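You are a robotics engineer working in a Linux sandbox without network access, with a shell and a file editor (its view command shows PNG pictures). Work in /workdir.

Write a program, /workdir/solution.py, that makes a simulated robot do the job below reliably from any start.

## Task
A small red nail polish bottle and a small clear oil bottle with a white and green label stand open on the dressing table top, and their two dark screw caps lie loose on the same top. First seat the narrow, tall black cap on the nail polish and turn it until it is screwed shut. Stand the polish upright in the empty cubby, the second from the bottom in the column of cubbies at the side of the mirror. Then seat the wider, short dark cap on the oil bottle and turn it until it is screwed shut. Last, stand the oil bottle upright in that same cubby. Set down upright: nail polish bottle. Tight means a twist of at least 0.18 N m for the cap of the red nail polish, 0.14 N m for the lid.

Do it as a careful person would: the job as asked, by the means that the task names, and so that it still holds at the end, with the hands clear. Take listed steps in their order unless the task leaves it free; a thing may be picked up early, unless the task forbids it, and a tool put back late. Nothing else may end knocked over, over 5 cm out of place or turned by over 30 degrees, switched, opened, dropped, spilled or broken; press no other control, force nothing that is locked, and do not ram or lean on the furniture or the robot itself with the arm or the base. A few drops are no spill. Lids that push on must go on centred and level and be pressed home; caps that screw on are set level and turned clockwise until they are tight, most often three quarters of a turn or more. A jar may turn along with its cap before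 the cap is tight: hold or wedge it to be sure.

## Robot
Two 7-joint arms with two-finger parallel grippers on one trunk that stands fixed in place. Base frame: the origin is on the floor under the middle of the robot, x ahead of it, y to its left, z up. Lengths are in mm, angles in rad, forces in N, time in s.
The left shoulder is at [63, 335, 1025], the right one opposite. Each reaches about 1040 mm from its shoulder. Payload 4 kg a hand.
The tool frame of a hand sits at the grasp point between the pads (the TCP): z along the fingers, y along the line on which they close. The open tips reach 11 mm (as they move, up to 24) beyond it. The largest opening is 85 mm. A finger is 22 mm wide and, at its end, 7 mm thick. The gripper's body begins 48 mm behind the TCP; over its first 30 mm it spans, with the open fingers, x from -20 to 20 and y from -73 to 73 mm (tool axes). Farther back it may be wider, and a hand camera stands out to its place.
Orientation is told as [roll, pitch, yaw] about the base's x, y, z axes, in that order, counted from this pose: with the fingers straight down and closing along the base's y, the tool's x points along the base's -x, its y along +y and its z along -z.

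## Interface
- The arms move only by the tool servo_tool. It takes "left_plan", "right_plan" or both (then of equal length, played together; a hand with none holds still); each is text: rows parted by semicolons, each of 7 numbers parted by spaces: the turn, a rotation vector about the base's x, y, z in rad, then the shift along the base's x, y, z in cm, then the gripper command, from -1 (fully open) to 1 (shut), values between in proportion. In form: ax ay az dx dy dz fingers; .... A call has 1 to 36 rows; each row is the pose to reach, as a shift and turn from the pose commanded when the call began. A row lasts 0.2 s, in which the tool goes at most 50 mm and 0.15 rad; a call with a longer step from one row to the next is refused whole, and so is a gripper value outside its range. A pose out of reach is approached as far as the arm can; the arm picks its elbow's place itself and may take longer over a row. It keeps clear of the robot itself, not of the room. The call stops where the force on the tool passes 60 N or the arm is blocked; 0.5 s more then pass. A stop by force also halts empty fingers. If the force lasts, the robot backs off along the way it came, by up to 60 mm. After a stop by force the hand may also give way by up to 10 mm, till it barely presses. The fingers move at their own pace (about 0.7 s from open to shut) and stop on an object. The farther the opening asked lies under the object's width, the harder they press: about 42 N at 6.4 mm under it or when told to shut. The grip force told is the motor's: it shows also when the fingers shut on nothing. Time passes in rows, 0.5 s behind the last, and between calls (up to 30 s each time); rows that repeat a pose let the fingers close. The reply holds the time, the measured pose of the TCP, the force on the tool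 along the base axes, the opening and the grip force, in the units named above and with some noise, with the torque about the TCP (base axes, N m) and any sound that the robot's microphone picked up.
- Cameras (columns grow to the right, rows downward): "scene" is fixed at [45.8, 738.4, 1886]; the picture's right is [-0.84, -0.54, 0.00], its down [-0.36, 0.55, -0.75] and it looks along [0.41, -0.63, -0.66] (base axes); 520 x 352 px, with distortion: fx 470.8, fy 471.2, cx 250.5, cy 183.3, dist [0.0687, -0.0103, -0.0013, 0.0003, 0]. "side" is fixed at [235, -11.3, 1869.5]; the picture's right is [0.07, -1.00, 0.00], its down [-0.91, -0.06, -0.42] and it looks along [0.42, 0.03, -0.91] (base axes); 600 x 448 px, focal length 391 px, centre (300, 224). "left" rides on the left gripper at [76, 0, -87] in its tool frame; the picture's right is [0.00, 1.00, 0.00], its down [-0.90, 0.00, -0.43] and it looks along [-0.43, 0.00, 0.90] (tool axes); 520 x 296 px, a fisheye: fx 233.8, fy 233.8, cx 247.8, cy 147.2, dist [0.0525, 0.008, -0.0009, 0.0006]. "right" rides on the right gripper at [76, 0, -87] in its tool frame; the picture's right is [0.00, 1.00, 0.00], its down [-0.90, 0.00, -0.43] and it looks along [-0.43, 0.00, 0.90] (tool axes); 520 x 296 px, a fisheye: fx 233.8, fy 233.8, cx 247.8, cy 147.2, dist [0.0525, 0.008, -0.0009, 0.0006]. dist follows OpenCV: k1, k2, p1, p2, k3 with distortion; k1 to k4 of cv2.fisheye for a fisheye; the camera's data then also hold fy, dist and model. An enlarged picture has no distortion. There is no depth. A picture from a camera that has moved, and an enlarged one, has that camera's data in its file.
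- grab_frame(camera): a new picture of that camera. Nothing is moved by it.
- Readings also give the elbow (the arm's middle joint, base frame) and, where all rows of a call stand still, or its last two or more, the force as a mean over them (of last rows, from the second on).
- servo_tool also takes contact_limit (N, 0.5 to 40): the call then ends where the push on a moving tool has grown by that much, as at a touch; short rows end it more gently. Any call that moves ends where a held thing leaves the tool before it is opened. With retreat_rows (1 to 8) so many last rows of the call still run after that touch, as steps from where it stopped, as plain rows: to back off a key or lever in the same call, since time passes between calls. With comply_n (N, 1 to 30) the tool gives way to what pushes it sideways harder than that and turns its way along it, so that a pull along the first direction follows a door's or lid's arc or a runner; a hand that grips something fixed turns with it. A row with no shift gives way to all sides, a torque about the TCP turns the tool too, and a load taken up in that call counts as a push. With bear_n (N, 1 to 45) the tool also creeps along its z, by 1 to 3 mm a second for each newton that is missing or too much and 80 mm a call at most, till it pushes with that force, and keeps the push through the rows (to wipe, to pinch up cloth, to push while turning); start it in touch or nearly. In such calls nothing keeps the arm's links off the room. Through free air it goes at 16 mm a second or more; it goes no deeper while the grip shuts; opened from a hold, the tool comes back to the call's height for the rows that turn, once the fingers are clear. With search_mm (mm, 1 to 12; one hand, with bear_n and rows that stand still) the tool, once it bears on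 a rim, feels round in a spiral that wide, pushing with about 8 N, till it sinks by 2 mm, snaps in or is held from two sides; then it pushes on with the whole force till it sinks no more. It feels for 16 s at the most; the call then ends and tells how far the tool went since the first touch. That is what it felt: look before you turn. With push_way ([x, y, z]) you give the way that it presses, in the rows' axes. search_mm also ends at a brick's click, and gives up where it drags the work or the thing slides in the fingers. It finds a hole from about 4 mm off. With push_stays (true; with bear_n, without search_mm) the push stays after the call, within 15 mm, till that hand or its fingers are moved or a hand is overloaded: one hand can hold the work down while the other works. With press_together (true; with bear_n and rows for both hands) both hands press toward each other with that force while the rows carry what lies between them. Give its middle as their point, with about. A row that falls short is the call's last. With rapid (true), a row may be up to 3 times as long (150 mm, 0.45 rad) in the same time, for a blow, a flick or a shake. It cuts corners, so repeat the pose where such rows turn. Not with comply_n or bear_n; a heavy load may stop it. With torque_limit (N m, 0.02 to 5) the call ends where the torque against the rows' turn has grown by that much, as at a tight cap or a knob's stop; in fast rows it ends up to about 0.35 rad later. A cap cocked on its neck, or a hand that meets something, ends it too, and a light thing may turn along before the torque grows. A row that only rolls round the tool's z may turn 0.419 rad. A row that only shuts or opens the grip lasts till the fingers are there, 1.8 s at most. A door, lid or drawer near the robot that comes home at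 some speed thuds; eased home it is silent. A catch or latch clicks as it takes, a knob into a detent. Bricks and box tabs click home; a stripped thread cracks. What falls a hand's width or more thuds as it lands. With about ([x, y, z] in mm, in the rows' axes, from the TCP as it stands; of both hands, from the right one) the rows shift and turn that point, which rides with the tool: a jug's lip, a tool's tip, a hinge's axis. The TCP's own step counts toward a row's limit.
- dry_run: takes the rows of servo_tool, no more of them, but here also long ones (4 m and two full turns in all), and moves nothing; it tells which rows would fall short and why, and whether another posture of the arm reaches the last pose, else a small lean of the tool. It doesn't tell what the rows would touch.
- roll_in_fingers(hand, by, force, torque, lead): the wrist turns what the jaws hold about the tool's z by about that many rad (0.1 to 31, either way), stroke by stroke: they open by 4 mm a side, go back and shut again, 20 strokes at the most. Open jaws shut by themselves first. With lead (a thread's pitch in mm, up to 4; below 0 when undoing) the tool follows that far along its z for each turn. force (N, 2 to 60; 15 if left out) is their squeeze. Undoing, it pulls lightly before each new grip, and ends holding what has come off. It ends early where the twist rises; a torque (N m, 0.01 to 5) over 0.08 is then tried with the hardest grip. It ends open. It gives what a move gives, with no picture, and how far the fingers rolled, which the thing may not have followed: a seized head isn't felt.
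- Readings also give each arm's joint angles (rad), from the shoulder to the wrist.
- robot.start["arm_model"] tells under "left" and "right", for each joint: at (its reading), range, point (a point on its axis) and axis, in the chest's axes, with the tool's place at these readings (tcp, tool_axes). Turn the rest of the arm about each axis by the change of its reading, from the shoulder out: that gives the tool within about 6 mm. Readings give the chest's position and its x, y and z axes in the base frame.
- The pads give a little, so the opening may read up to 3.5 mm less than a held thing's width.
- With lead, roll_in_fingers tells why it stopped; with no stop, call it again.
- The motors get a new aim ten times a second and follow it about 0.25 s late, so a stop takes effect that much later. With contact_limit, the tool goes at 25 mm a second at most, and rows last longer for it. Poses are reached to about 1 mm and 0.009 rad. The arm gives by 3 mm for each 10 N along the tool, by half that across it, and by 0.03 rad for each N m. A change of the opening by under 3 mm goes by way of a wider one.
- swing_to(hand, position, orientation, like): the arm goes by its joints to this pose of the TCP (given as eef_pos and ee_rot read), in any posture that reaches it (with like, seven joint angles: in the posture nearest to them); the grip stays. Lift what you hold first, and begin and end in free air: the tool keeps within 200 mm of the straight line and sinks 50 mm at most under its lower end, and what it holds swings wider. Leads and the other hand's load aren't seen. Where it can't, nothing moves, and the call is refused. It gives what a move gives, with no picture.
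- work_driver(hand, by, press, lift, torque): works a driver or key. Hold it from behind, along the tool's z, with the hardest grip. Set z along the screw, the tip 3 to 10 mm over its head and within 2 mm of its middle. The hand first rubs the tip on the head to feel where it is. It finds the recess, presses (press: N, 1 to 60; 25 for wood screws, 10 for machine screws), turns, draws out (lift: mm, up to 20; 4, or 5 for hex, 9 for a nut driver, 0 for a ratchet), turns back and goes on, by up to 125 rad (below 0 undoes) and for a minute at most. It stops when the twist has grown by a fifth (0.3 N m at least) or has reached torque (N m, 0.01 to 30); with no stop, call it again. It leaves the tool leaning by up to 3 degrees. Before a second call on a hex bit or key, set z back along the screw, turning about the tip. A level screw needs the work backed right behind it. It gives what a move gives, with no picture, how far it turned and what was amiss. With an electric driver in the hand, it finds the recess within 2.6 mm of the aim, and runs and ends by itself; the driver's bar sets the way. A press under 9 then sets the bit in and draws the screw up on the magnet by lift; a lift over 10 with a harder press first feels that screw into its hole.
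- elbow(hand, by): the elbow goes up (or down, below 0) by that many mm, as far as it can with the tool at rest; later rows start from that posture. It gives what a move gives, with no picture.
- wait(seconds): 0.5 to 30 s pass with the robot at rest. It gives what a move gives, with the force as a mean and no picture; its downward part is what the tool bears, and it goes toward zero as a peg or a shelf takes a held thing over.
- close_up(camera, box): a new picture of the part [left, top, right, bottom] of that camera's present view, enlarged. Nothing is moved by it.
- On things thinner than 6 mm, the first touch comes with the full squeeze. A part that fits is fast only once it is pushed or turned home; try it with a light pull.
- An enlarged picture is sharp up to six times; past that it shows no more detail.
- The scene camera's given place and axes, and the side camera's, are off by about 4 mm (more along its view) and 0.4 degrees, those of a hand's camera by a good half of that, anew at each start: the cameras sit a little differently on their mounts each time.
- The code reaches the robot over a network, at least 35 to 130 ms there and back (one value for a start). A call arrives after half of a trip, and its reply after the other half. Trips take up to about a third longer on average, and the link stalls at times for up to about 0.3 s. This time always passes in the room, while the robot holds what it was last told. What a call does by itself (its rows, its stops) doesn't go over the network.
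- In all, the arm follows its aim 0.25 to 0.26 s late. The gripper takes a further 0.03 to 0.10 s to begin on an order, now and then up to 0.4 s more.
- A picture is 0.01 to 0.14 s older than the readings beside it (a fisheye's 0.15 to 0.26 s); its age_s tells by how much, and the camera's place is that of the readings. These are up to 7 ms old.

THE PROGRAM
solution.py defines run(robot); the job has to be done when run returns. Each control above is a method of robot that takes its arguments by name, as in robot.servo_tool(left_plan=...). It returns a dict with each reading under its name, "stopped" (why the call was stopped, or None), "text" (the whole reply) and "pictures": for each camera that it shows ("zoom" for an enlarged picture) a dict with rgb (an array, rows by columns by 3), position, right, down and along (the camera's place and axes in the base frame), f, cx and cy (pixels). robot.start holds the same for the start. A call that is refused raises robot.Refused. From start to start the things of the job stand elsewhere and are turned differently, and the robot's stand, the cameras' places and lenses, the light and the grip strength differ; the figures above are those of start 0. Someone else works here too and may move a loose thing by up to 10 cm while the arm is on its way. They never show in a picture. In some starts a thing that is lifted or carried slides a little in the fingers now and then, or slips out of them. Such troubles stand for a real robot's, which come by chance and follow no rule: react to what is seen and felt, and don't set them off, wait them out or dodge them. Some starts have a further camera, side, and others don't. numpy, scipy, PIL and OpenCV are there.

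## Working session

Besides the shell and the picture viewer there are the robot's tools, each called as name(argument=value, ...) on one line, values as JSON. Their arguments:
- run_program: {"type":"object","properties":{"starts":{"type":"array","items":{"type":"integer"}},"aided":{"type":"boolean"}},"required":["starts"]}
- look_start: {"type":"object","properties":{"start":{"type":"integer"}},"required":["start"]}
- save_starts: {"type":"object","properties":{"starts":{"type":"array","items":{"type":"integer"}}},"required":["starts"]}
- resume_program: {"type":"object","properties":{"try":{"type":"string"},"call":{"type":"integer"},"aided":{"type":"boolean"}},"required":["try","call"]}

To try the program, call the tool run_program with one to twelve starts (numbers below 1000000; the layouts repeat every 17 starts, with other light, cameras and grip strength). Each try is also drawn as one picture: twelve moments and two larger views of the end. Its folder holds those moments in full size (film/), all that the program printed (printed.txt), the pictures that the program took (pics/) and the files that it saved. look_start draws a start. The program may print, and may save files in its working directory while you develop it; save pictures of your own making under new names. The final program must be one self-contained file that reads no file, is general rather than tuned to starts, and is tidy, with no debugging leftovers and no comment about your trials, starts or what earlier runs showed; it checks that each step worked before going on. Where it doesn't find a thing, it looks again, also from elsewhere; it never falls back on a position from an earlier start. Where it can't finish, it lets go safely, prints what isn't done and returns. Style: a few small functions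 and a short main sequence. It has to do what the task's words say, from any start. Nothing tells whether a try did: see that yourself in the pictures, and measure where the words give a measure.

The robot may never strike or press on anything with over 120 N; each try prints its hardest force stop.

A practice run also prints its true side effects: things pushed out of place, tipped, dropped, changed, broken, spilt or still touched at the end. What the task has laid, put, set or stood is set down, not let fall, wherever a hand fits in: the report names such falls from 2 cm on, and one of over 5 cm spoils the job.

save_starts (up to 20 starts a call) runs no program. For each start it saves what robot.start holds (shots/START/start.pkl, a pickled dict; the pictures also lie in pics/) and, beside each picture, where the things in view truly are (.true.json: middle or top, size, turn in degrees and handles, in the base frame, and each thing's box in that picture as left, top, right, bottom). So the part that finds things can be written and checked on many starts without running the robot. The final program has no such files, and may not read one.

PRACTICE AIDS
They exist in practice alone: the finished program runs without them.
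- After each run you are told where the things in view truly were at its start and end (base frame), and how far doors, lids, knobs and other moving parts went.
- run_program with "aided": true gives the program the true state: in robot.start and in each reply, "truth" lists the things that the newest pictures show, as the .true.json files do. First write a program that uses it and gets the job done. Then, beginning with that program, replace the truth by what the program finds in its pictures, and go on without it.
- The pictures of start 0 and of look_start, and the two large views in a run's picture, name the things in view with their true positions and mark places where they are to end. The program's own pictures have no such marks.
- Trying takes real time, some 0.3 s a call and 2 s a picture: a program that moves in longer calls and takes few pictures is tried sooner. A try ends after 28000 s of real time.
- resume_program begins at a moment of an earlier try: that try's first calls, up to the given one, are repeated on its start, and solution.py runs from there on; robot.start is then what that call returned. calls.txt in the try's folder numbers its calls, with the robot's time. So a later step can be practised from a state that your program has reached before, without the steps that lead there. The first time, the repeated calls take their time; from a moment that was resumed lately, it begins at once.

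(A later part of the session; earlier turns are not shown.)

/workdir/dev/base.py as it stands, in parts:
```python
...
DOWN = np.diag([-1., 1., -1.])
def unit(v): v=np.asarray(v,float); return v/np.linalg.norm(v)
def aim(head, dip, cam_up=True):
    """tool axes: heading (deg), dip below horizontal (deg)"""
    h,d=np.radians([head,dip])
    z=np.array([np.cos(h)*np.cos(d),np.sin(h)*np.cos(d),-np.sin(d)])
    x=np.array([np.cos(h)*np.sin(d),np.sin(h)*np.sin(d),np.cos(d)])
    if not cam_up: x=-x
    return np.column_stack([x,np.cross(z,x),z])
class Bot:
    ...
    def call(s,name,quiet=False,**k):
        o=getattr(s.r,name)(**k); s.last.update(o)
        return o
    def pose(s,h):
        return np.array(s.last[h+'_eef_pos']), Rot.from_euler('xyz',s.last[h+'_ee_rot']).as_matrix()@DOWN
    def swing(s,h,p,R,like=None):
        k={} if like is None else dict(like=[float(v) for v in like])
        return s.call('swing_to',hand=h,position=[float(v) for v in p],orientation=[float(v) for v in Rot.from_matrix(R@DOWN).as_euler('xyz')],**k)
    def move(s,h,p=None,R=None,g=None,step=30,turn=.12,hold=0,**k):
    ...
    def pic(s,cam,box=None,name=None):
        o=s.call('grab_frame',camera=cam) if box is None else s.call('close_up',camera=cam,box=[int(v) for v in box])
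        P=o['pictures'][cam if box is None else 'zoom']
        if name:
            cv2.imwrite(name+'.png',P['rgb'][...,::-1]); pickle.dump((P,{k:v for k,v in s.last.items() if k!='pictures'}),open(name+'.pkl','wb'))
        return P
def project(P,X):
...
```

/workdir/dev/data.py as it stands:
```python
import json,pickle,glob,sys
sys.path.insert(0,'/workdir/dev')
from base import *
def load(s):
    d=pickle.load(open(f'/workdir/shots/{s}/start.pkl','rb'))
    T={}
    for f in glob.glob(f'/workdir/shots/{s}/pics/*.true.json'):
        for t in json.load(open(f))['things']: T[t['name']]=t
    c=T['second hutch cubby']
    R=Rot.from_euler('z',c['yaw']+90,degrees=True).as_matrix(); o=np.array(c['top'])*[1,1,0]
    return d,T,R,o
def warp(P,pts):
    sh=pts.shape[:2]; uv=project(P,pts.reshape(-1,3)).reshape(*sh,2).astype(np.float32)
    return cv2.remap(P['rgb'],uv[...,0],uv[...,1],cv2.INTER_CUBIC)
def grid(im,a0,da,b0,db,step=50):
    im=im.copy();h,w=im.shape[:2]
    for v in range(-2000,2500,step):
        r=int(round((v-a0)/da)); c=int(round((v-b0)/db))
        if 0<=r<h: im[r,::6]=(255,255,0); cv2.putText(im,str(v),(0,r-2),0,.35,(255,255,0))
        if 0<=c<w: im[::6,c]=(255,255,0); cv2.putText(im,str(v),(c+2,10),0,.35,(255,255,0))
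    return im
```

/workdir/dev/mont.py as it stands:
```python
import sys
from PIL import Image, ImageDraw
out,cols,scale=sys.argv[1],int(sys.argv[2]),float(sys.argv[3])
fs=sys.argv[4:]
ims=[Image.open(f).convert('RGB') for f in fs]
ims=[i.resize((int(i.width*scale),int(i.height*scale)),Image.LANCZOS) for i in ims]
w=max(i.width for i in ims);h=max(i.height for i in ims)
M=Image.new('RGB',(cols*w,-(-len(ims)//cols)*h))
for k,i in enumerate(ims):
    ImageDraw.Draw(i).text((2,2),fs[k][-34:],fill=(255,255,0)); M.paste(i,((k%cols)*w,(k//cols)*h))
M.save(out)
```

run_program(starts=[7], aided=true)

```text
start 7: the program ran to its end; ended at 35 s after 23 calls; force stops 0; side effects: none; picture: runs/004_start7/film.png
truly, at the start (base frame, mm): nail polish bottle middle [738.0, -76.0, 769.0], turned 168.0 degrees; second hutch cubby top [734.0, -212.0, 1078.0], turned -135.0 degrees; oil dropper bottle middle [604.0, 116.0, 790.0], turned -20.0 degrees; hair spray can middle [707.0, -269.0, 1377.0], turned -135.0 degrees; lid middle [707.0, -269.0, 1444.0], turned -135.0 degrees
truly, at the end (base frame, mm): nail polish bottle middle [738.0, -76.0, 769.0], turned 168.0 degrees; second hutch cubby top [734.0, -212.0, 1078.0], turned -135.0 degrees; oil dropper bottle middle [604.0, 116.0, 790.0], turned -20.0 degrees; cap of the red nail polish middle [693.0, 170.0, 764.0], turned -135.0 degrees; lid middle [530.0, -7.0, 759.0], turned -135.0 degrees; white lint roller middle [866.0, 244.0, 764.0], turned -136.0 degrees; upper dressing table drawer middle [622.0, -35.0, 644.0], slid to 0.0 (shut 0.0, open 265.0); white roller's outer sheet middle [917.0, 191.0, 770.0], its own corners [[951.0, 225.0, 789.0], [880.0, 158.0, 789.0], [879.0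, 159.0, 789.0], [950.0, 227.0, 789.0]], 36% lying open; white roller drum middle [917.0, 190.0, 770.0], turned to -1.6 degrees (shut 0.0, open 360.0); wide dressing table drawer middle [898.0, 243.0, 651.0], slid to 0.0 (shut 0.0, open 265.0); lower dressing table drawer middle [622.0, -35.0, 499.0], slid to 0.0 (shut 0.0, open 265.0); miniature perfume bottle middle [817.0, -47.0, 916.0], turned -135.0 degrees; perfume cap middle [817.0, -47.0, 928.0], turned -135.0 degrees; hair spray can middle [707.0, -269.0, 1377.0], turned -135.0 degrees
truly, parts that move: upper dressing table drawer slides from 0 (shut) to 265 (open) mm: 0 at the start, 0 to 0 on the way, 0 at the end; white roller drum turns from 0 (shut) to 360 (open) degrees: -1.6 at the start, -1.6 to -1.6 on the way, -1.6 at the end; lower dressing table drawer slides from 0 (shut) to 265 (open) mm: 0 at the start, 0 to 0 on the way, 0 at the end; wide dressing table drawer slides from 0 (shut) to 265 (open) mm: 0 at the start, 0 to 0 on the way, 0 at the end
left [400, 140, 1130] ik 0.0 [-0.34  0.48 -0.    2.11 -1.28  1.75  2.62]
solution.py:78: UserWarning: Gimbal lock detected. Setting third angle to zero since it is not possible to uniquely determine all angles.
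  go(b,'left',[400,140,1130],aim(-90,0))
  -> [400.5, 140.3, 1129.8] [-0.344, 0.483, -0.003, 2.105, -1.278, 1.745, 2.613] None 6.5
None
g0_open 85.3 [0.372, 0.091, -0.042, 1.592, 0.003, 1.457, 2.728]
g0_shut 18.9 [0.372, 0.091, -0.042, 1.592, 0.003, 1.457, 2.728]
None
g1_open 85.3 [0.44, 0.087, 0.026, 1.597, 0.002, 1.461, 1.159]
g1_shut 19.2 [0.44, 0.087, 0.026, 1.597, 0.002, 1.461, 1.159]
left [520, 300, 1000] ik 0.0 [-0.64  0.63  0.    2.06  1.79 -1.38 -0.45]
  -> [519.6, 299.7, 999.6] [-0.646, 0.635, -0.012, 2.063, 1.785, -1.375, -0.447] None 32.1
```

```bash
cd /workdir/runs/004_start7; python3 - <<'EOF'
import sys; sys.path.insert(0,'/workdir/dev')
from data import *
out=[]
for n in ['g0_open','g0_shut','g1_open','g1_shut']:
    P,L=pickle.load(open(n+'.pkl','rb'))
    p=np.array(L['right_eef_pos']); R=Rot.from_euler('xyz',L['right_ee_rot']).as_matrix()@DOWN
    zs=np.arange(-260,40,.5); us=np.arange(-120,120,.5)
    Z,U=np.meshgrid(zs,us,indexing='ij')
    ax=R[:,0] if n[1]=='0' else R[:,1]
    im=warp(P,p+Z[...,None]*R[:,2]+U[...,None]*ax)
    im=(255*(im/255.)**.55).astype(np.uint8)
    out.append(grid(im,-260,.5,-120,.5,20))
cv2.imwrite('/tmp/a.png',np.hstack(out)[...,::-1])
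EOF
python3 ../../dev/mont.py /tmp/b.png 3 1 s_polish.png s_oil.png s_ocap.png s_pcap.png l0.png scene.png
```

```text
(no output)
```

View /tmp/a.png

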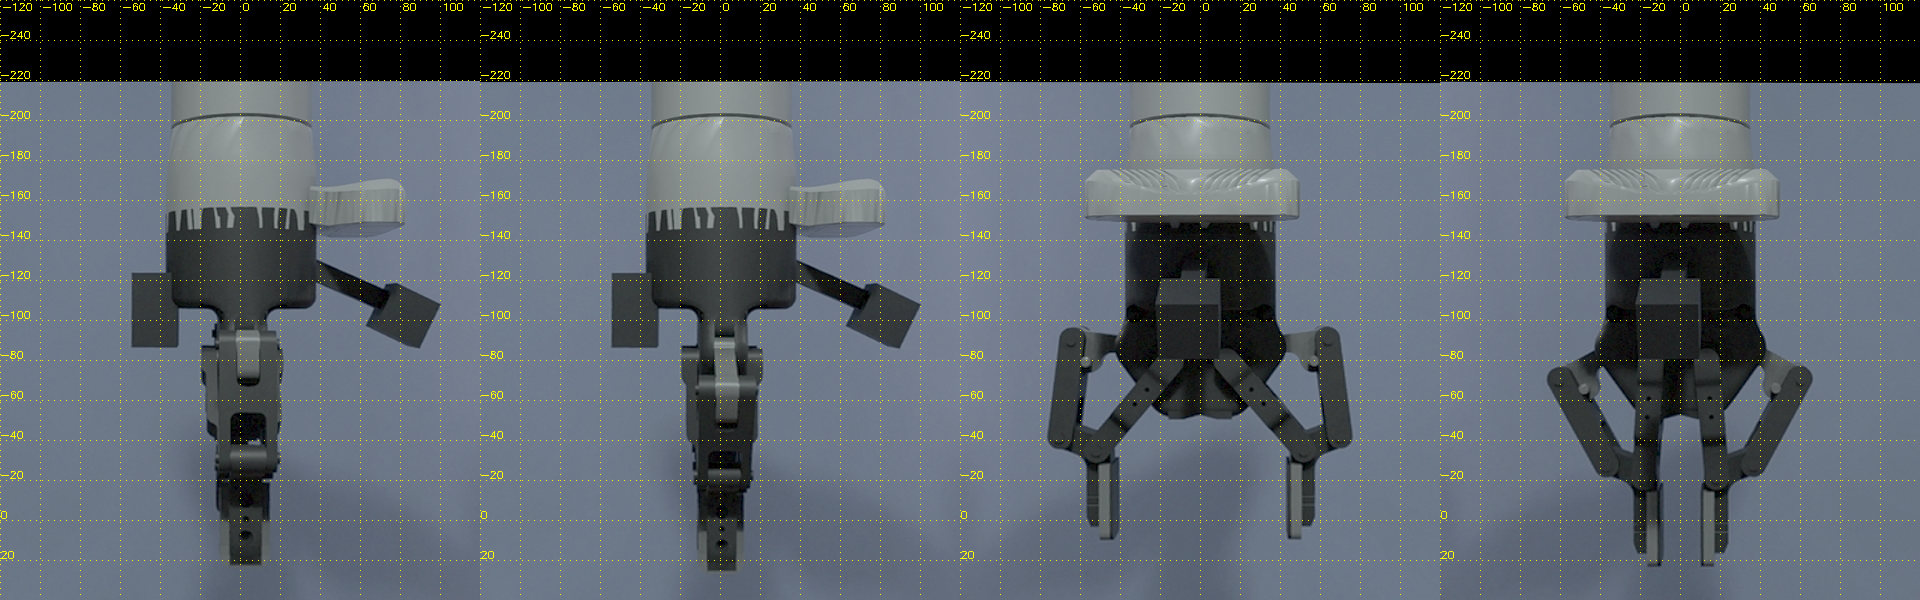

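View /tmp/b.png

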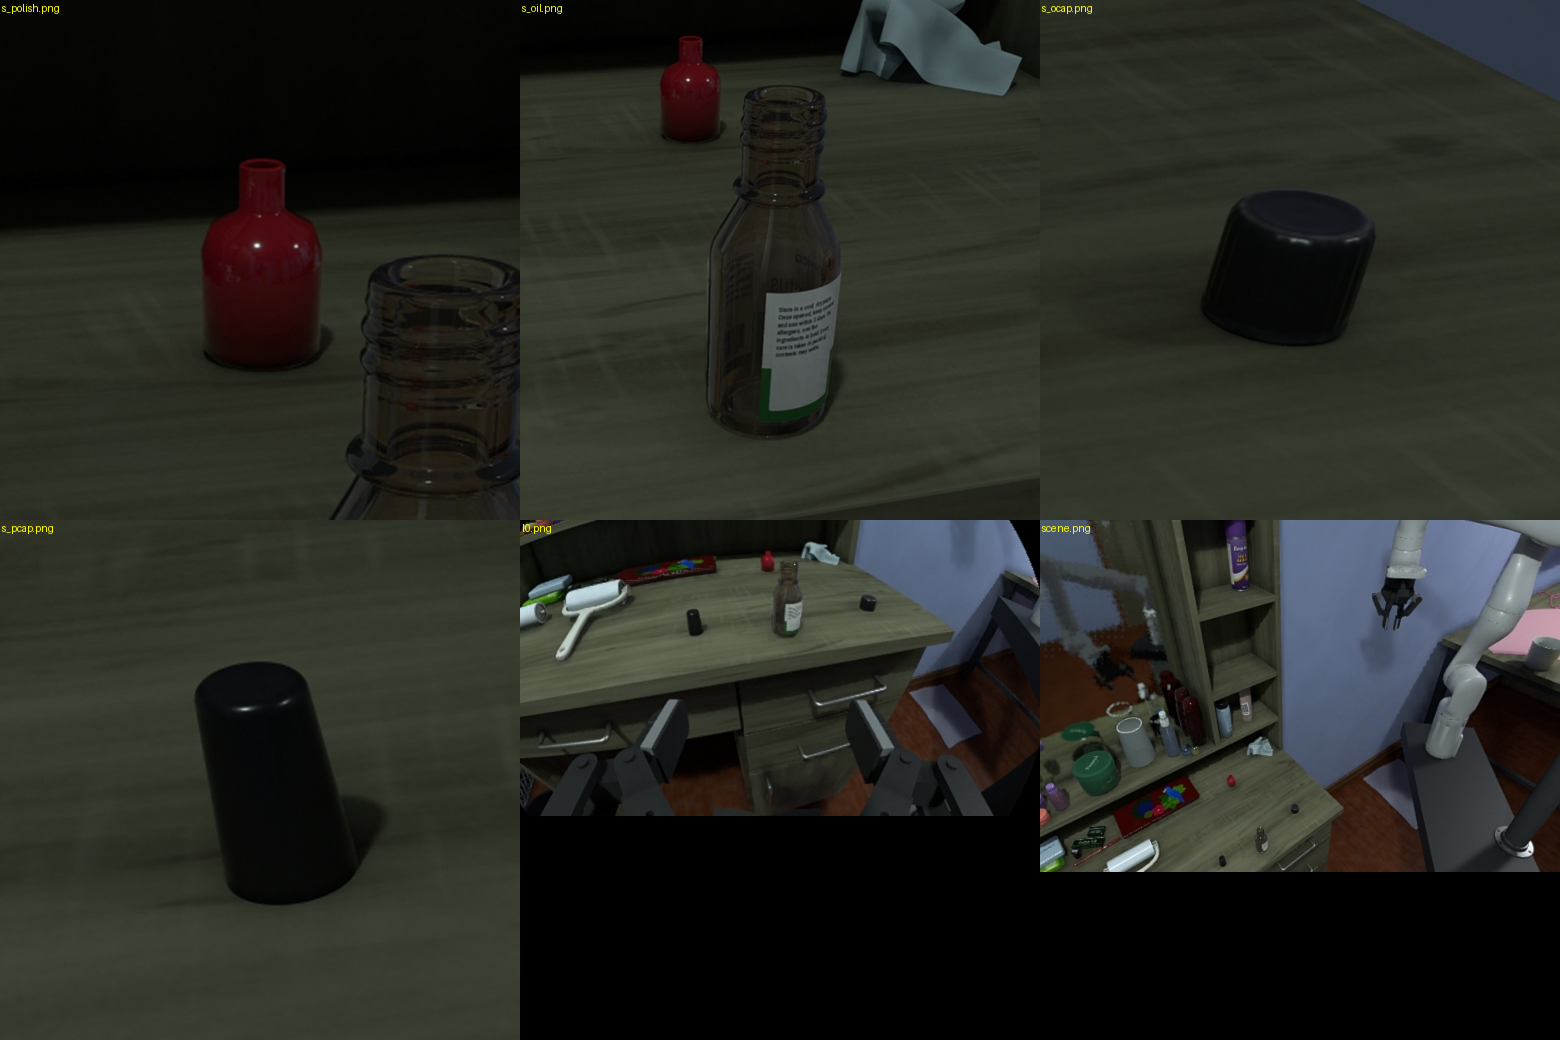

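```bash
cd /workdir/runs/004_start7; python3 - <<'EOF'
import sys; sys.path.insert(0,'/workdir/dev')
from data import *
out=[]
for n,X in dict(polish=[738,-76,750],oil=[604,116,750],ocap=[530,-7,750],pcap=[693,170,750]).items():
    P,L=pickle.load(open('s_'+n+'.pkl','rb'))
    for t in L.get('truth',[]):
        if n=='polish' and 'size' in t: print(t)
    X=np.array(X,float); v=X-P['position']; print(n,v,np.degrees(np.arctan2(-v[2],np.hypot(*v[:2]))))
    ax=unit([v[1],-v[0],0])
    zs=np.arange(92,-8,-.125); us=np.arange(-25,25,.125)
    Z,U=np.meshgrid(zs,us,indexing='ij')
    im=warp(P,X+Z[...,None]*[0,0,1]+U[...,None]*ax)
    im=(255*(im/255.)**.5).astype(np.uint8)
    out.append(grid(im,92,-.125,-25,.125,5))
cv2.imwrite('/tmp/a.png',np.hstack(out)[...,::-1])
EOF
grep -h '"cap of\|"lid' pics/*.true.json | head -3; ls pics | tail -5
```

```text
{'name': 'nail polish bottle', 'centre': [738.0, -76.0, 769.0], 'size': [27.0, 27.0, 39.0], 'yaw': 168.0, 'tilt': 0, 'foot_top_z': [750.0, 789.0]}
{'name': 'second hutch cubby', 'top': [734.0, -212.0, 1078.0], 'size': [196.0, 128.0], 'yaw': -135.0}
{'name': 'oil dropper bottle', 'centre': [604.0, 116.0, 790.0], 'size': [32.0, 32.0, 80.0], 'yaw': -20.0, 'tilt': 0, 'foot_top_z': [750.0, 830.0]}
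{'name': 'cap of the red nail polish', 'centre': [693.0, 170.0, 764.0], 'size': [18.0, 17.0, 28.0], 'yaw': -135.0, 'tilt': 0, 'foot_top_z': [750.0, 778.0]}
{'name': 'lid', 'centre': [530.0, -7.0, 759.0], 'size': [24.0, 24.0, 18.0], 'yaw': -135.0, 'tilt': 0, 'foot_top_z': [750.0, 768.0]}
{'name': 'white lint roller', 'centre': [866.0, 244.0, 764.0], 'size': [124.0, 161.0, 28.0], 'yaw': -136.0, 'tilt': 0, 'foot_top_z': [750.0, 778.0]}
{'name': 'miniature perfume bottle', 'centre': [817.0, -47.0, 916.0], 'size': [21.0, 21.0, 21.0], 'yaw': -135.0, 'tilt': 0, 'foot_top_z': [906.0, 927.0]}
{'name': 'perfume cap', 'centre': [817.0, -47.0, 928.0], 'size': [15.0, 15.0, 11.0], 'yaw': -135.0, 'tilt': 0, 'foot_top_z': [922.0, 933.0]}
{'name': 'hair spray can', 'centre': [707.0, -269.0, 1377.0], 'size': [48.0, 48.0, 154.0], 'yaw': -135.0, 'tilt': 0, 'foot_top_z': [1300.0, 1454.0]}
polish [ 231.2 -402.6 -145.1] 17.356024790722202
oil [  97.2 -210.6 -145.2] 32.04658621144524
ocap [  23.2 -333.6 -145.3] 23.485047923588102
pcap [ 186.3 -156.6 -145.3] 30.838120925228672
025_zoom.png
026_zoom.json
026_zoom.png
027_scene.json
027_scene.pnggrep: pics/*.true.json: No such file or directory
```

View /tmp/a.png

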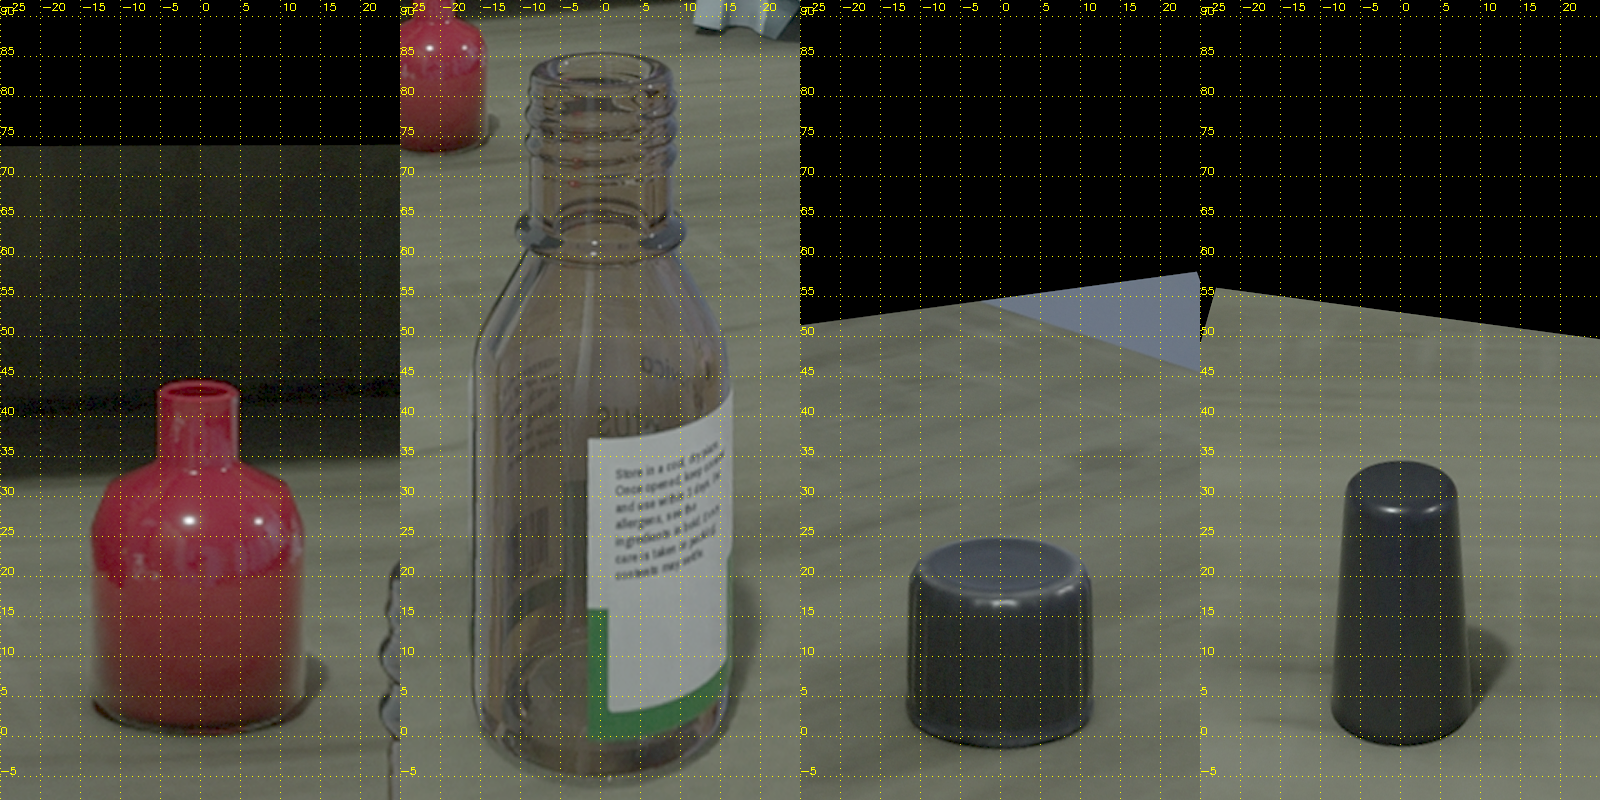

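```bash
cd /workdir; cat > /tmp/k.py <<'EOF'
import sys; sys.path.insert(0,'/workdir/dev')
from data import *
def ik2(h,p,R,flip):
    s=1 if h=='right' else -1
    S=np.array([60,-330*s,1024.8]); w=p-309.5*R[:,2]-S
    d=np.linalg.norm(w); c=(d*d-420.8**2-314.4**2)/(2*420.8*314.4)
    if abs(c)>1: return None
    q4=np.arccos(c); az=np.arctan2(w[1],w[0])
    q2=np.arctan2(np.hypot(*w[:2]),w[2])-np.arctan2(314.4*np.sin(q4),420.8+314.4*c)
    a,b,g=(Rot.from_euler('ZY',[az,q2+q4]).inv()*Rot.from_matrix(R@np.diag([-1,-1,1]))).as_euler('ZYZ')
    if flip: a,b,g=a-np.copysign(np.pi,a),-b,g-np.copysign(np.pi,g)
    return np.array([s*az,q2,0,q4,-s*a,b,-s*g])
def margin(q):
    if q is None: return -9
    return min(2.53-q[3],q[3]-.15,2.04-abs(q[5]),3.05-abs(q[4]),3.05-abs(q[6]),2.2-abs(q[1]))
if __name__=='__main__':
  print(ik2('left',np.array([520,300,1000]),aim(-60,15),1),ik2('right',np.array([344.7,-150.6,1243]),DOWN,0))
  seen=set()
  for s in range(17):
    d,T,R,o=load(s)
    key=tuple(o)
    if key in seen: continue
    seen.add(key); print('start',s,'robot',(R.T@-o).round(),T['second hutch cubby']['yaw']+90)
    W=lambda p:R@np.array(p,float)+o
    for h in ('left','right'):
        top=lambda x,y:margin(ik2(h,W([x,y,880]),R@aim(0,90),0) if ik2(h,W([x,y,880]),R@aim(0,90),0) is None else ik2(h,W([x,y,880]),R@aim(0,90),0)*[1,1,1,1,1,1,0])
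        print('  ',h,'top: pcap %.2f ocap %.2f'%(top(-291,242),top(-289,1)),' front y:',[y for y in range(-70,400,50) if top(-320,y)>.1])
        print('      cubby headings',[hd for hd in range(-40,41,10) if min(margin(ik2(h,W([x,0,1100]),R@aim(hd,25),1)) for x in(-40,-150))>.1])
        for y in (-70,30,130,230,330):
            print('      hold y',y,[hd for hd in range(-45,106 if y<0 else 46,15) if min(margin(ik2(h,W([-320,y,766])-R@aim(hd,10)[:,2]*b,R@aim(hd,10),1)) for b in (12,70))>.08],end=';')
        print()
EOF
python3 /tmp/k.py
```

```text
[-0.6352258   0.63520627  0.          2.05871452  1.78520912 -1.38295576
 -0.45323504] [ 0.5622848   0.09900699  0.          1.11788029 -0.          1.92470537
  2.57930785]
start 0 robot [-819.   81.    0.] 0.0
   left top: pcap 0.95 ocap 0.80  front y: [-70, -20, 30, 80, 130, 180, 230, 280, 330, 380]
      cubby headings [-40, -30, -20, -10, 0, 10, 20]
      hold y -70 [-45, -30, -15, 0, 15, 30];      hold y 30 [-15, 0, 15, 30, 45];      hold y 130 [-15, 0, 15, 30, 45];      hold y 230 [-45, 0, 15, 30, 45];      hold y 330 [-45, 15, 30, 45];
   right top: pcap 0.50 ocap 1.02  front y: [-70, -20, 30, 80, 130, 180, 230, 280]
      cubby headings [-40, -30, -20, -10, 0, 10, 20, 30, 40]
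      hold y -70 [-45, -30, -15, 0, 45, 60, 75, 90, 105];      hold y 30 [-45, -30, -15, 0, 15];      hold y 130 [-45, -30, -15, 0, 15];      hold y 230 [-30, -15, 0, 15, 30, 45];      hold y 330 [-15, 0, 15, 30, 45];
start 1 robot [-719. -419.    0.] -45.0
   left top: pcap -9.00 ocap 0.75  front y: [-70, -20, 30, 80, 130, 180, 230]
      cubby headings [-30, -20, -10, 0, 20, 30, 40]
      hold y -70 [-45, -30, -15, 30, 45, 60, 75, 90];      hold y 30 [-45, -30, -15, 0, 30, 45];      hold y 130 [-45, -30, -15, 0, 15, 30, 45];      hold y 230 [-30, -15, 0, 15, 30, 45];      hold y 330 [-15, 0, 15, 30, 45];
   right top: pcap -9.00 ocap 0.78  front y: [-70, -20, 30, 80]
      cubby headings [-10, 0, 10, 20, 30, 40]
      hold y -70 [-15, 0, 15, 30, 45, 60, 105];      hold y 30 [0, 15, 30, 45];      hold y 130 [15, 30, 45];      hold y 230 [30, 45];      hold y 330 [];
start 2 robot [-669. -369.    0.] -45.0
   left top: pcap 0.63 ocap 0.91  front y: [-70, -20, 30, 80, 130, 180, 230, 280, 330]
      cubby headings [-40, -30, -20, -10, 0, 10, 20, 30, 40]
      hold y -70 [-45, -30, -15, 30, 45, 60, 75, 90];      hold y 30 [-45, -30, -15, 30, 45];      hold y 130 [-45, -30, -15, 0, 45];      hold y 230 [-45, -30, -15, 0, 15, 30, 45];      hold y 330 [-30, -15, 0, 15, 30, 45];
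   right top: pcap -9.00 ocap 0.93  front y: [-70, -20, 30, 80, 130]
      cubby headings [-20, -10, 0, 10, 20, 30, 40]
      hold y -70 [-15, 0, 15, 30, 45, 60, 105];      hold y 30 [0, 15, 30, 45];      hold y 130 [15, 30, 45];      hold y 230 [30, 45];      hold y 330 [45];
start 5 robot [-769.  181.    0.] 0.0
   left top: pcap 0.95 ocap 0.63  front y: [-70, -20, 30, 80, 130, 180, 230, 280, 330, 380]
      cubby headings [-40, -30, -20, -10, 0, 10]
      hold y -70 [-45, -30, -15, 0, 15];      hold y 30 [-45, -30, -15, 0, 15, 30];      hold y 130 [-30, -15, 0, 15, 30, 45];      hold y 230 [0, 15, 30, 45];      hold y 330 [15, 30, 45];
   right top: pcap 0.93 ocap 0.77  front y: [-70, -20, 30, 80, 130, 180, 230, 280, 330, 380]
      cubby headings [-40, -30, -20, -10, 0, 10, 20, 30, 40]
      hold y -70 [-45, -30, 45, 60, 75, 90, 105];      hold y 30 [-45, -30, -15];      hold y 130 [-45, -30, -15, 0];      hold y 230 [-45, -30, -15, 0, 15];      hold y 330 [-30, -15, 0, 15, 30, 45];
start 6 robot [-619. -419.    0.] -45.0
   left top: pcap 0.73 ocap 1.00  front y: [-70, -20, 30, 80, 130, 180, 230, 280, 330]
      cubby headings [-40, -30, -20, -10, 0, 10, 20, 30, 40]
      hold y -70 [-45, -30, -15, 30, 45, 60, 75, 90, 105];      hold y 30 [-45, -30, -15, 0, 45];      hold y 130 [-45, -30, -15, 0, 15, 45];      hold y 230 [-45, -30, -15, 0, 15, 30, 45];      hold y 330 [-30, -15, 0, 15, 30, 45];
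   right top: pcap -9.00 ocap 0.83  front y: [-70, -20, 30, 80]
      cubby headings [-10, 0, 10, 20, 30, 40]
      hold y -70 [0, 15, 30, 45, 60, 105];      hold y 30 [15, 30, 45];      hold y 130 [30, 45];      hold y 230 [45];      hold y 330 [];
start 8 robot [-819.   81.    0.] -45.0
   left top: pcap -9.00 ocap -9.00  front y: [230, 280, 330, 380]
      cubby headings []
      hold y -70 [-45, -30, -15, 0, 15];      hold y 30 [-45, -30, -15, 0, 15, 30];      hold y 130 [-45, -30, -15, 0, 15, 30, 45];      hold y 230 [-45, -30, -15, 0, 15, 30, 45];      hold y 330 [-45, -30, -15, 0, 15, 30, 45];
   right top: pcap 0.73 ocap 0.25  front y: [-70, -20, 30, 80, 130, 180, 230, 280, 330, 380]
      cubby headings [-40, -30, -20, -10, 40]
      hold y -70 [-45, -30, 45, 60, 75, 90, 105];      hold y 30 [-45, -30, -15];      hold y 130 [-45, -30, -15, 0, 15];      hold y 230 [-45, -30, -15, 0, 15];      hold y 330 [-30, -15, 0, 15, 30];
start 9 robot [-769.  131.    0.] 0.0
   left top: pcap 0.86 ocap 0.80  front y: [-70, -20, 30, 80, 130, 180, 230, 280, 330, 380]
      cubby headings [-40, -30, -20, -10, 0, 10, 20]
      hold y -70 [-45, -30, -15, 0, 15];      hold y 30 [-30, -15, 0, 15, 30];      hold y 130 [-15, 0, 15, 30, 45];      hold y 230 [0, 15, 30, 45];      hold y 330 [15, 30, 45];
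   right top: pcap 0.84 ocap 0.84  front y: [-70, -20, 30, 80, 130, 180, 230, 280, 330, 380]
      cubby headings [-40, -30, -20, -10, 0, 10, 20, 30, 40]
      hold y -70 [-45, -30, -15, 60, 75, 90, 105];      hold y 30 [-45, -30, -15, 0];      hold y 130 [-45, -30, -15, 0, 15];      hold y 230 [-30, -15, 0, 15, 30];      hold y 330 [-15, 0, 15, 30, 45];
start 10 robot [-669. -470.    0.] -45.0
   left top: pcap -9.00 ocap 0.85  front y: [-70, -20, 30, 80, 130, 180, 230]
      cubby headings [-30, -20, -10, 0, 10, 20, 30, 40]
      hold y -70 [-45, -30, -15, 30, 45, 60, 75, 90, 105];      hold y 30 [-45, -30, -15, 0, 45];      hold y 130 [-45, -30, -15, 0, 15, 30, 45];      hold y 230 [-30, -15, 0, 15, 30, 45];      hold y 330 [-15, 0, 15, 30, 45];
   right top: pcap -9.00 ocap 0.57  front y: [-70, -20, 30]
      cubby headings [0, 10, 20, 30, 40]
      hold y -70 [0, 15, 30, 45, 60, 105];      hold y 30 [15, 30, 45];      hold y 130 [30, 45];      hold y 230 [45];      hold y 330 [];
start 11 robot [-869.  131.    0.] 0.0
   left top: pcap 0.95 ocap 0.34  front y: [-20, 30, 80, 130, 180, 230, 280, 330, 380]
      cubby headings [-40, -20, -10, 0]
      hold y -70 [-45, -30, -15, 0, 15];      hold y 30 [-45, -30, -15, 0, 15, 30];      hold y 130 [-45, -15, 0, 15, 30, 45];      hold y 230 [-45, 0, 15, 30, 45];      hold y 330 [-45, 15, 30, 45];
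   right top: pcap 0.48 ocap 0.96  front y: [-70, -20, 30, 80, 130, 180, 230, 280]
      cubby headings [-40, -30, -20, -10, 0, 10, 20, 30, 40]
      hold y -70 [-45, -30, -15, 45, 60, 75, 90, 105];      hold y 30 [-45, -30, -15, 0, 45];      hold y 130 [-45, -30, -15, 0, 15, 45];      hold y 230 [-30, -15, 0, 15, 30, 45];      hold y 330 [-15, 0, 15, 30, 45];
start 12 robot [-569. -369.    0.] -45.0
   left top: pcap 0.92 ocap 0.89  front y: [-70, -20, 30, 80, 130, 180, 230, 280, 330, 380]
      cubby headings [-40, -30, -20, -10, 0, 10, 20, 30, 40]
      hold y -70 [-45, -30, 30, 45, 60, 75, 90, 105];      hold y 30 [-45, -30, -15, 45];      hold y 130 [-45, -30, -15, 0];      hold y 230 [-45, -30, -15, 0, 15];      hold y 330 [-30, -15, 0, 15, 30];
   right top: pcap -9.00 ocap 0.95  front y: [-70, -20, 30, 80, 130]
      cubby headings [-10, 0, 10, 20, 30, 40]
      hold y -70 [0, 15, 30, 45, 60];      hold y 30 [15, 30, 45];      hold y 130 [30, 45];      hold y 230 [30, 45];      hold y 330 [];
```

```bash
cd /workdir; cat runs/004_start7/calls.txt | head -20; python3 - <<'EOF' >> dev/base.py
src=open('/tmp/k.py').read()
print(src[src.index('def ik2'):src.index('def margin')])
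EOF
cat > dev/e4.py <<'EOF'
import warnings; warnings.simplefilter('ignore')
def G(w): return float(np.clip(1-w/42.5,-1,1))
def go(b,h,p,R,flip):
    q=ik2(h,np.array(p,float),R,flip)
    o=b.swing(h,p,R,q); print(h,'swing',q.round(2),'->',o[h+'_joint angles'],o['stopped'],o['time_s'])
def rep(b,h,tag):
    o=b.last; print(tag,h,o['time_s'],o[h+'_eef_pos'],o[h+'_ee_rot'],'F',o[h+'_ft_force'],'T',o[h+'_wrist_torque'],'w',o[h+'_gripper_width'],o[h+'_grasp_force'],o['stopped'], '|',' / '.join(l for l in o['text'].split('\n') if not l.startswith(('left_','right_','chest','time_s'))))
def truth(b,names):
    for t in b.last.get('truth',[]):
        if t['name'] in names and t['centre'][2]<1200: print('    ',t)
def zoom(b,cam,X,w,name):
    P=b.last['P_'+cam]; p,R=b.pose(cam)
    Q=dict(P,position=p+R@[76,0,-87],right=R@[0,1,0],down=R@[-.903,0,-.43],along=R@[-.43,0,.903])
    u,v=project(Q,X)[0]; b.pic(cam,[u-w,v-w,u+w,v+w],name)
N=['nail polish bottle','cap of the red nail polish']
def run(robot):
    b=Bot(robot)
    for h in ('left','right'): b.last['P_'+h]=robot.start['pictures'][h]
    B=np.array([549.,163,750]); 
    b.move('left',[330,380,1250])
    RH=aim(30,10); z=RH[:,2]; g=B+[0,0,16]
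    go(b,'right',g-z*90+[0,0,150],RH,1)
    b.move('right',g-z*80,RH,g=G(50))
    zoom(b,'right',B+[0,0,20],60,'h_pre'); truth(b,N)
    cap=np.array([t['centre'] for t in b.last['truth'] if t['name']==N[1]][0])
    b.move('right',g-z*120,RH)
    RC=aim(210,90,False)   # camera on the far side from the holder
    RC=Rot.from_euler('z',210,degrees=True).as_matrix()@DOWN
    go(b,'left',cap+[0,0,200],RC,0)
    b.move('left',[*cap[:2],830],RC,g=G(36))
    zoom(b,'left',cap,45,'c_pre')
    b.move('left',[*cap[:2],750+8+23],RC,step=15); b.move('left',[*cap[:2],750+8+23],RC); rep(b,'left','at cap')
    b.move('left',g=1,hold=3); rep(b,'left','gripped')
    b.move('left',[*cap[:2],860],RC); rep(b,'left','lifted')
    zoom(b,'left',b.pose('left')[0]+[0,0,-17],45,'c_hand'); truth(b,N)
    b.move('right',g-z*12,RH,step=15);b.move('right',g-z*12,RH); rep(b,'right','at bottle')
    b.move('right',g=1,hold=3); rep(b,'right','hold')
    b.move('left',[*B[:2],860],RC); b.move('left',[*B[:2],750+39+6+31],RC,step=15); b.move('left',[*B[:2],750+39+6+31],RC); rep(b,'left','hover')
    zoom(b,'left',B+[0,0,42],45,'c_hover'); zoom(b,'right',B+[0,0,42],60,'h_hover'); truth(b,N)
    b.pic('left',name='lw');b.pic('right',name='rw');b.pic('side',name='side')
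EOF
cat dev/base.py dev/e4.py > solution.py
```

```text
1 1.8 s servo_tool
2 6.5 s swing_to
3 8.2 s servo_tool
4 8.3 s grab_frame
5 8.4 s close_up
6 10.8 s servo_tool
7 10.9 s grab_frame
8 11.1 s close_up
9 15.3 s servo_tool
10 15.4 s grab_frame
11 15.5 s close_up
12 18.0 s servo_tool
13 18.1 s grab_frame
14 18.2 s close_up
15 20.4 s servo_tool
16 32.1 s swing_to
17 34.2 s servo_tool
18 34.3 s grab_frame
19 34.4 s close_up
20 34.5 s close_up
```

run_program(starts=[11], aided=true)

```text
start 11: the program ran to its end; ended at 45 s after 24 calls; force stops 0; side effects: nail polish is still touched; nail polish/cap is still touched; picture: runs/005_start11/film.png
truly, at the start (base frame, mm): nail polish bottle middle [549.0, 163.0, 769.0], turned 152.0 degrees; second hutch cubby top [869.0, -131.0, 1078.0], turned -90.0 degrees; oil dropper bottle middle [551.0, -45.0, 790.0], turned 122.0 degrees
truly, at the end (base frame, mm): nail polish bottle middle [549.0, 164.0, 770.0], turned 152.0 degrees; second hutch cubby top [869.0, -131.0, 1078.0], turned -90.0 degrees; oil dropper bottle middle [551.0, -45.0, 790.0], turned 122.0 degrees; cap of the red nail polish middle [550.0, 162.0, 810.0], turned -90.0 degrees; white lint roller middle [640.0, 285.0, 764.0], turned -92.0 degrees; white roller drum middle [714.0, 283.0, 770.0], turned to -1.6 degrees (shut 0.0, open 360.0); white roller's fitted roll middle [714.0, 283.0, 770.0], turned -92.0 degrees; white roller's outer sheet middle [714.0, 283.0, 770.0], its own corners [[713.0, 332.0, 789.0], [711.0, 234.0, 789.0], [709.0, 234.0, 789.0], [712.0, 332.0, 789.0]], 36% lying open; wide dressing table drawer middle [663.0, 307.0, 651.0], slid to 0.0 (shut 0.0, open 265.0); lid middle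 [580.0, -130.0, 759.0], turned -90.0 degrees; hair pin case lid middle [836.0, 176.0, 764.0], turned to -0.0 degrees (shut 0.0, open 115.0); hair pin case middle [837.0, 176.0, 756.0], turned -90.0 degrees; miniature perfume bottle middle [812.0, 44.0, 916.0], turned -90.0 degrees; upper dressing table drawer middle [664.0, -85.0, 644.0], slid to 0.0 (shut 0.0, open 265.0); perfume cap middle [812.0, 44.0, 928.0], turned -90.0 degrees; eye gel pot middle [829.0, 63.0, 916.0], turned -90.0 degrees
truly, parts that move: white roller drum turns from 0 (shut) to 360 (open) degrees: -1.6 at the start, -1.6 to -1.6 on the way, -1.6 at the end; wide dressing table drawer slides from 0 (shut) to 265 (open) mm: 0 at the start, 0 to 0 on the way, 0 at the end; water spray pump slides from 0 (shut) to 5 (open) mm: -0 at the start, -0 to -0 on the way, -0 at the end; upper dressing table drawer slides from 0 (shut) to 265 (open) mm: 0 at the start, 0 to 0 on the way, 0 at the end; hair pin case lid turns from 0 (shut) to 115 (open) degrees: -0 at the start, -0 to -0 on the way, -0 at the end
right swing [ 1.11  0.86  0.    2.24 -0.59 -1.36  0.02] -> [1.098, 0.859, -0.009, 2.241, -0.588, -1.363, 0.028] None 13.7
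     {'name': 'nail polish bottle', 'centre': [549.0, 163.0, 769.0], 'size': [27.0, 27.0, 39.0], 'yaw': 152.0, 'tilt': 0, 'foot_top_z': [750.0, 789.0]}
     {'name': 'cap of the red nail polish', 'centre': [570.0, 110.0, 764.0], 'size': [18.0, 17.0, 28.0], 'yaw': -90.0, 'tilt': 0, 'foot_top_z': [750.0, 778.0]}
left swing [ 0.41  0.65  0.    1.21 -0.    1.29 -0.93] -> [0.412, 0.642, 0.012, 1.211, -0.009, 1.283, -0.92] None 29.2
at cap left 33.1 [569.6, 109.7, 780.4] [0.0, 0.005, -2.615] F [-0.6, 0.7, -0.3] T [0.0, 0.01, 0.02] w 36.5 0.1 None | left joints allow a turn about the tool's z of: [4.712, -2.618]
gripped left 34.9 [569.5, 109.6, 780.4] [0.0, 0.005, -2.615] F [0.2, 0.1, 0.5] T [-0.04, 0.02, -0.01] w 17.5 37.8 None | left joints allow a turn about the tool's z of: [4.712, -2.618]
lifted left 36.1 [570.0, 110.4, 860.5] [0.001, -0.004, -2.624] F [0.1, 0.1, 0.0] T [0.0, -0.01, 0.02] w 17.5 38.4 None | left joints allow a turn about the tool's z of: [4.712, -2.618]
     {'name': 'nail polish bottle', 'centre': [549.0, 163.0, 769.0], 'size': [27.0, 27.0, 39.0], 'yaw': 152.0, 'tilt': 0, 'foot_top_z': [750.0, 789.0]}
     {'name': 'cap of the red nail polish', 'centre': [570.0, 110.0, 844.0], 'size': [18.0, 17.0, 28.0], 'yaw': -91.0, 'tilt': 1, 'foot_top_z': [830.0, 858.0]}
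at bottle right 39.2 [538.7, 158.1, 768.6] [0.0, 1.398, -2.621] F [0.1, 0.6, 0.4] T [-0.01, 0.01, 0.0] w 50.4 0.0 None | right joints allow a turn about the tool's z of: [4.712, -3.316]
hold right 41.0 [538.7, 158.1, 768.5] [0.0, 1.398, -2.621] F [0.1, 0.0, 0.8] T [0.02, -0.01, 0.01] w 26.3 37.9 None | right joints allow a turn about the tool's z of: [4.712, -3.316]
hover left 44.0 [549.4, 161.7, 826.1] [0.0, 0.005, -2.616] F [-0.4, 0.4, 0.5] T [0.01, 0.0, 0.01] w 17.5 37.6 None | left joints allow a turn about the tool's z of: [4.712, -2.793]
     {'name': 'nail polish bottle', 'centre': [549.0, 164.0, 770.0], 'size': [27.0, 27.0, 39.0], 'yaw': 152.0, 'tilt': 0, 'foot_top_z': [750.0, 789.0]}
     {'name': 'cap of the red nail polish', 'centre': [550.0, 162.0, 810.0], 'size': [18.0, 17.0, 28.0], 'yaw': -90.0, 'tilt': 1, 'foot_top_z': [796.0, 824.0]}
```

```bash
cd /workdir/runs/005_start11; python3 ../../dev/mont.py /tmp/a.png 4 0.85 h_pre.png c_pre.png c_hand.png c_hover.png h_hover.png lw.png rw.png side.png; tail -8 calls.txt
```

```text
17 42.0 s servo_tool
18 43.2 s servo_tool
19 44.0 s servo_tool
20 44.1 s close_up
21 44.2 s close_up
22 44.4 s grab_frame
23 44.5 s grab_frame
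24 44.5 s grab_frame
```

View /tmp/a.png

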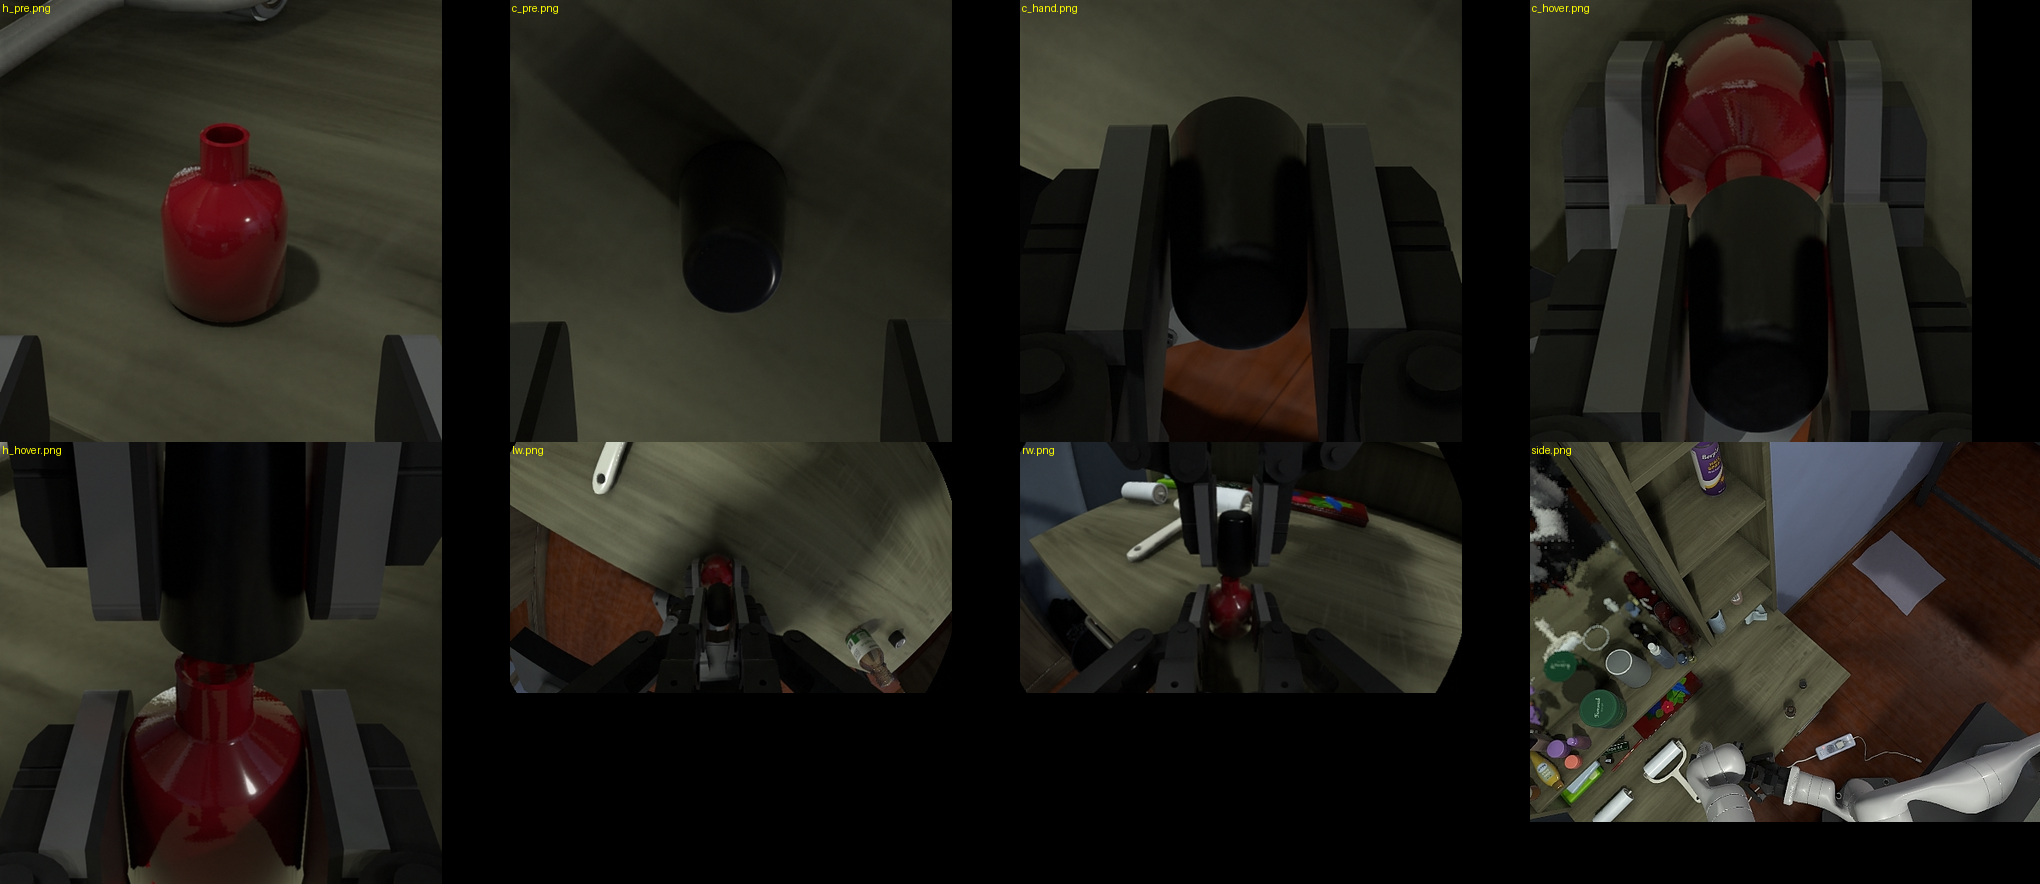

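```bash
cd /workdir; python3 - <<'EOF'
s=open('dev/e4.py').read()
open('dev/util.py','w').write(s[:s.index('def run(')]+'''
def rows(b,h,L,**k):
    return b.call('servo_tool',**{h+'_plan':';'.join(' '.join('%.4f'%v for v in r) for r in L)},**k)
def settle(b,h,p,R,n=5,tol=.3):
    for i in range(n):
        b.move(h,p,R); e=b.pose(h)[0]-p; print('   settle',e.round(1))
        if np.linalg.norm(e[:2])<tol: break
def resume(robot):
    b=Bot(robot); b.grip=dict(left=1.,right=1.)
    for h in ('left','right'): b.last['P_'+h]=dict(f=233.8,fy=233.8,cx=247.8,cy=147.2,dist=[0.0525, 0.008, -0.0009, 0.0006],model='fisheye')
    return b
''')
EOF
cat > dev/e5.py <<'EOF'
def run(robot):
    b=resume(robot); B=np.array([549.,163.5,750]); RC=Rot.from_euler('z',210,degrees=True).as_matrix()@DOWN
    settle(b,'left',np.array([*B[:2],823]),RC)
    b.move('left',[*B[:2],803],RC,step=1,contact_limit=4); rep(b,'left','touch'); rep(b,'right','')
    zoom(b,'right',B+[0,0,42],60,'h_touch'); truth(b,N)
    rows(b,'left',[[0,0,0,0,0,0,1]]*5,bear_n=6); rep(b,'left','bear')
    for k in range(3):
        rows(b,'left',[[0,0,-.1*i,0,0,0,1] for i in range(1,8)],bear_n=6,torque_limit=.1); rep(b,'left','turn'); rep(b,'right','')
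    zoom(b,'right',B+[0,0,42],60,'h_turn'); truth(b,N)
    rows(b,'left',[[0,0,0,0,0,0,G(28)]]*3); rows(b,'left',[[0,0,.3*i,0,0,0,G(28)] for i in range(1,8)]); rep(b,'left','back')
    zoom(b,'right',B+[0,0,42],60,'h_open'); truth(b,N)
    for k in range(2):
        b.call('roll_in_fingers',hand='left',by=6.,force=25,torque=.24,lead=2); rep(b,'left','roll'); rep(b,'right','')
        zoom(b,'right',B+[0,0,42],60,'h_roll%d'%k); truth(b,N)
EOF
cat dev/base.py dev/util.py dev/e5.py > solution.py
```

```text
(no output)
```

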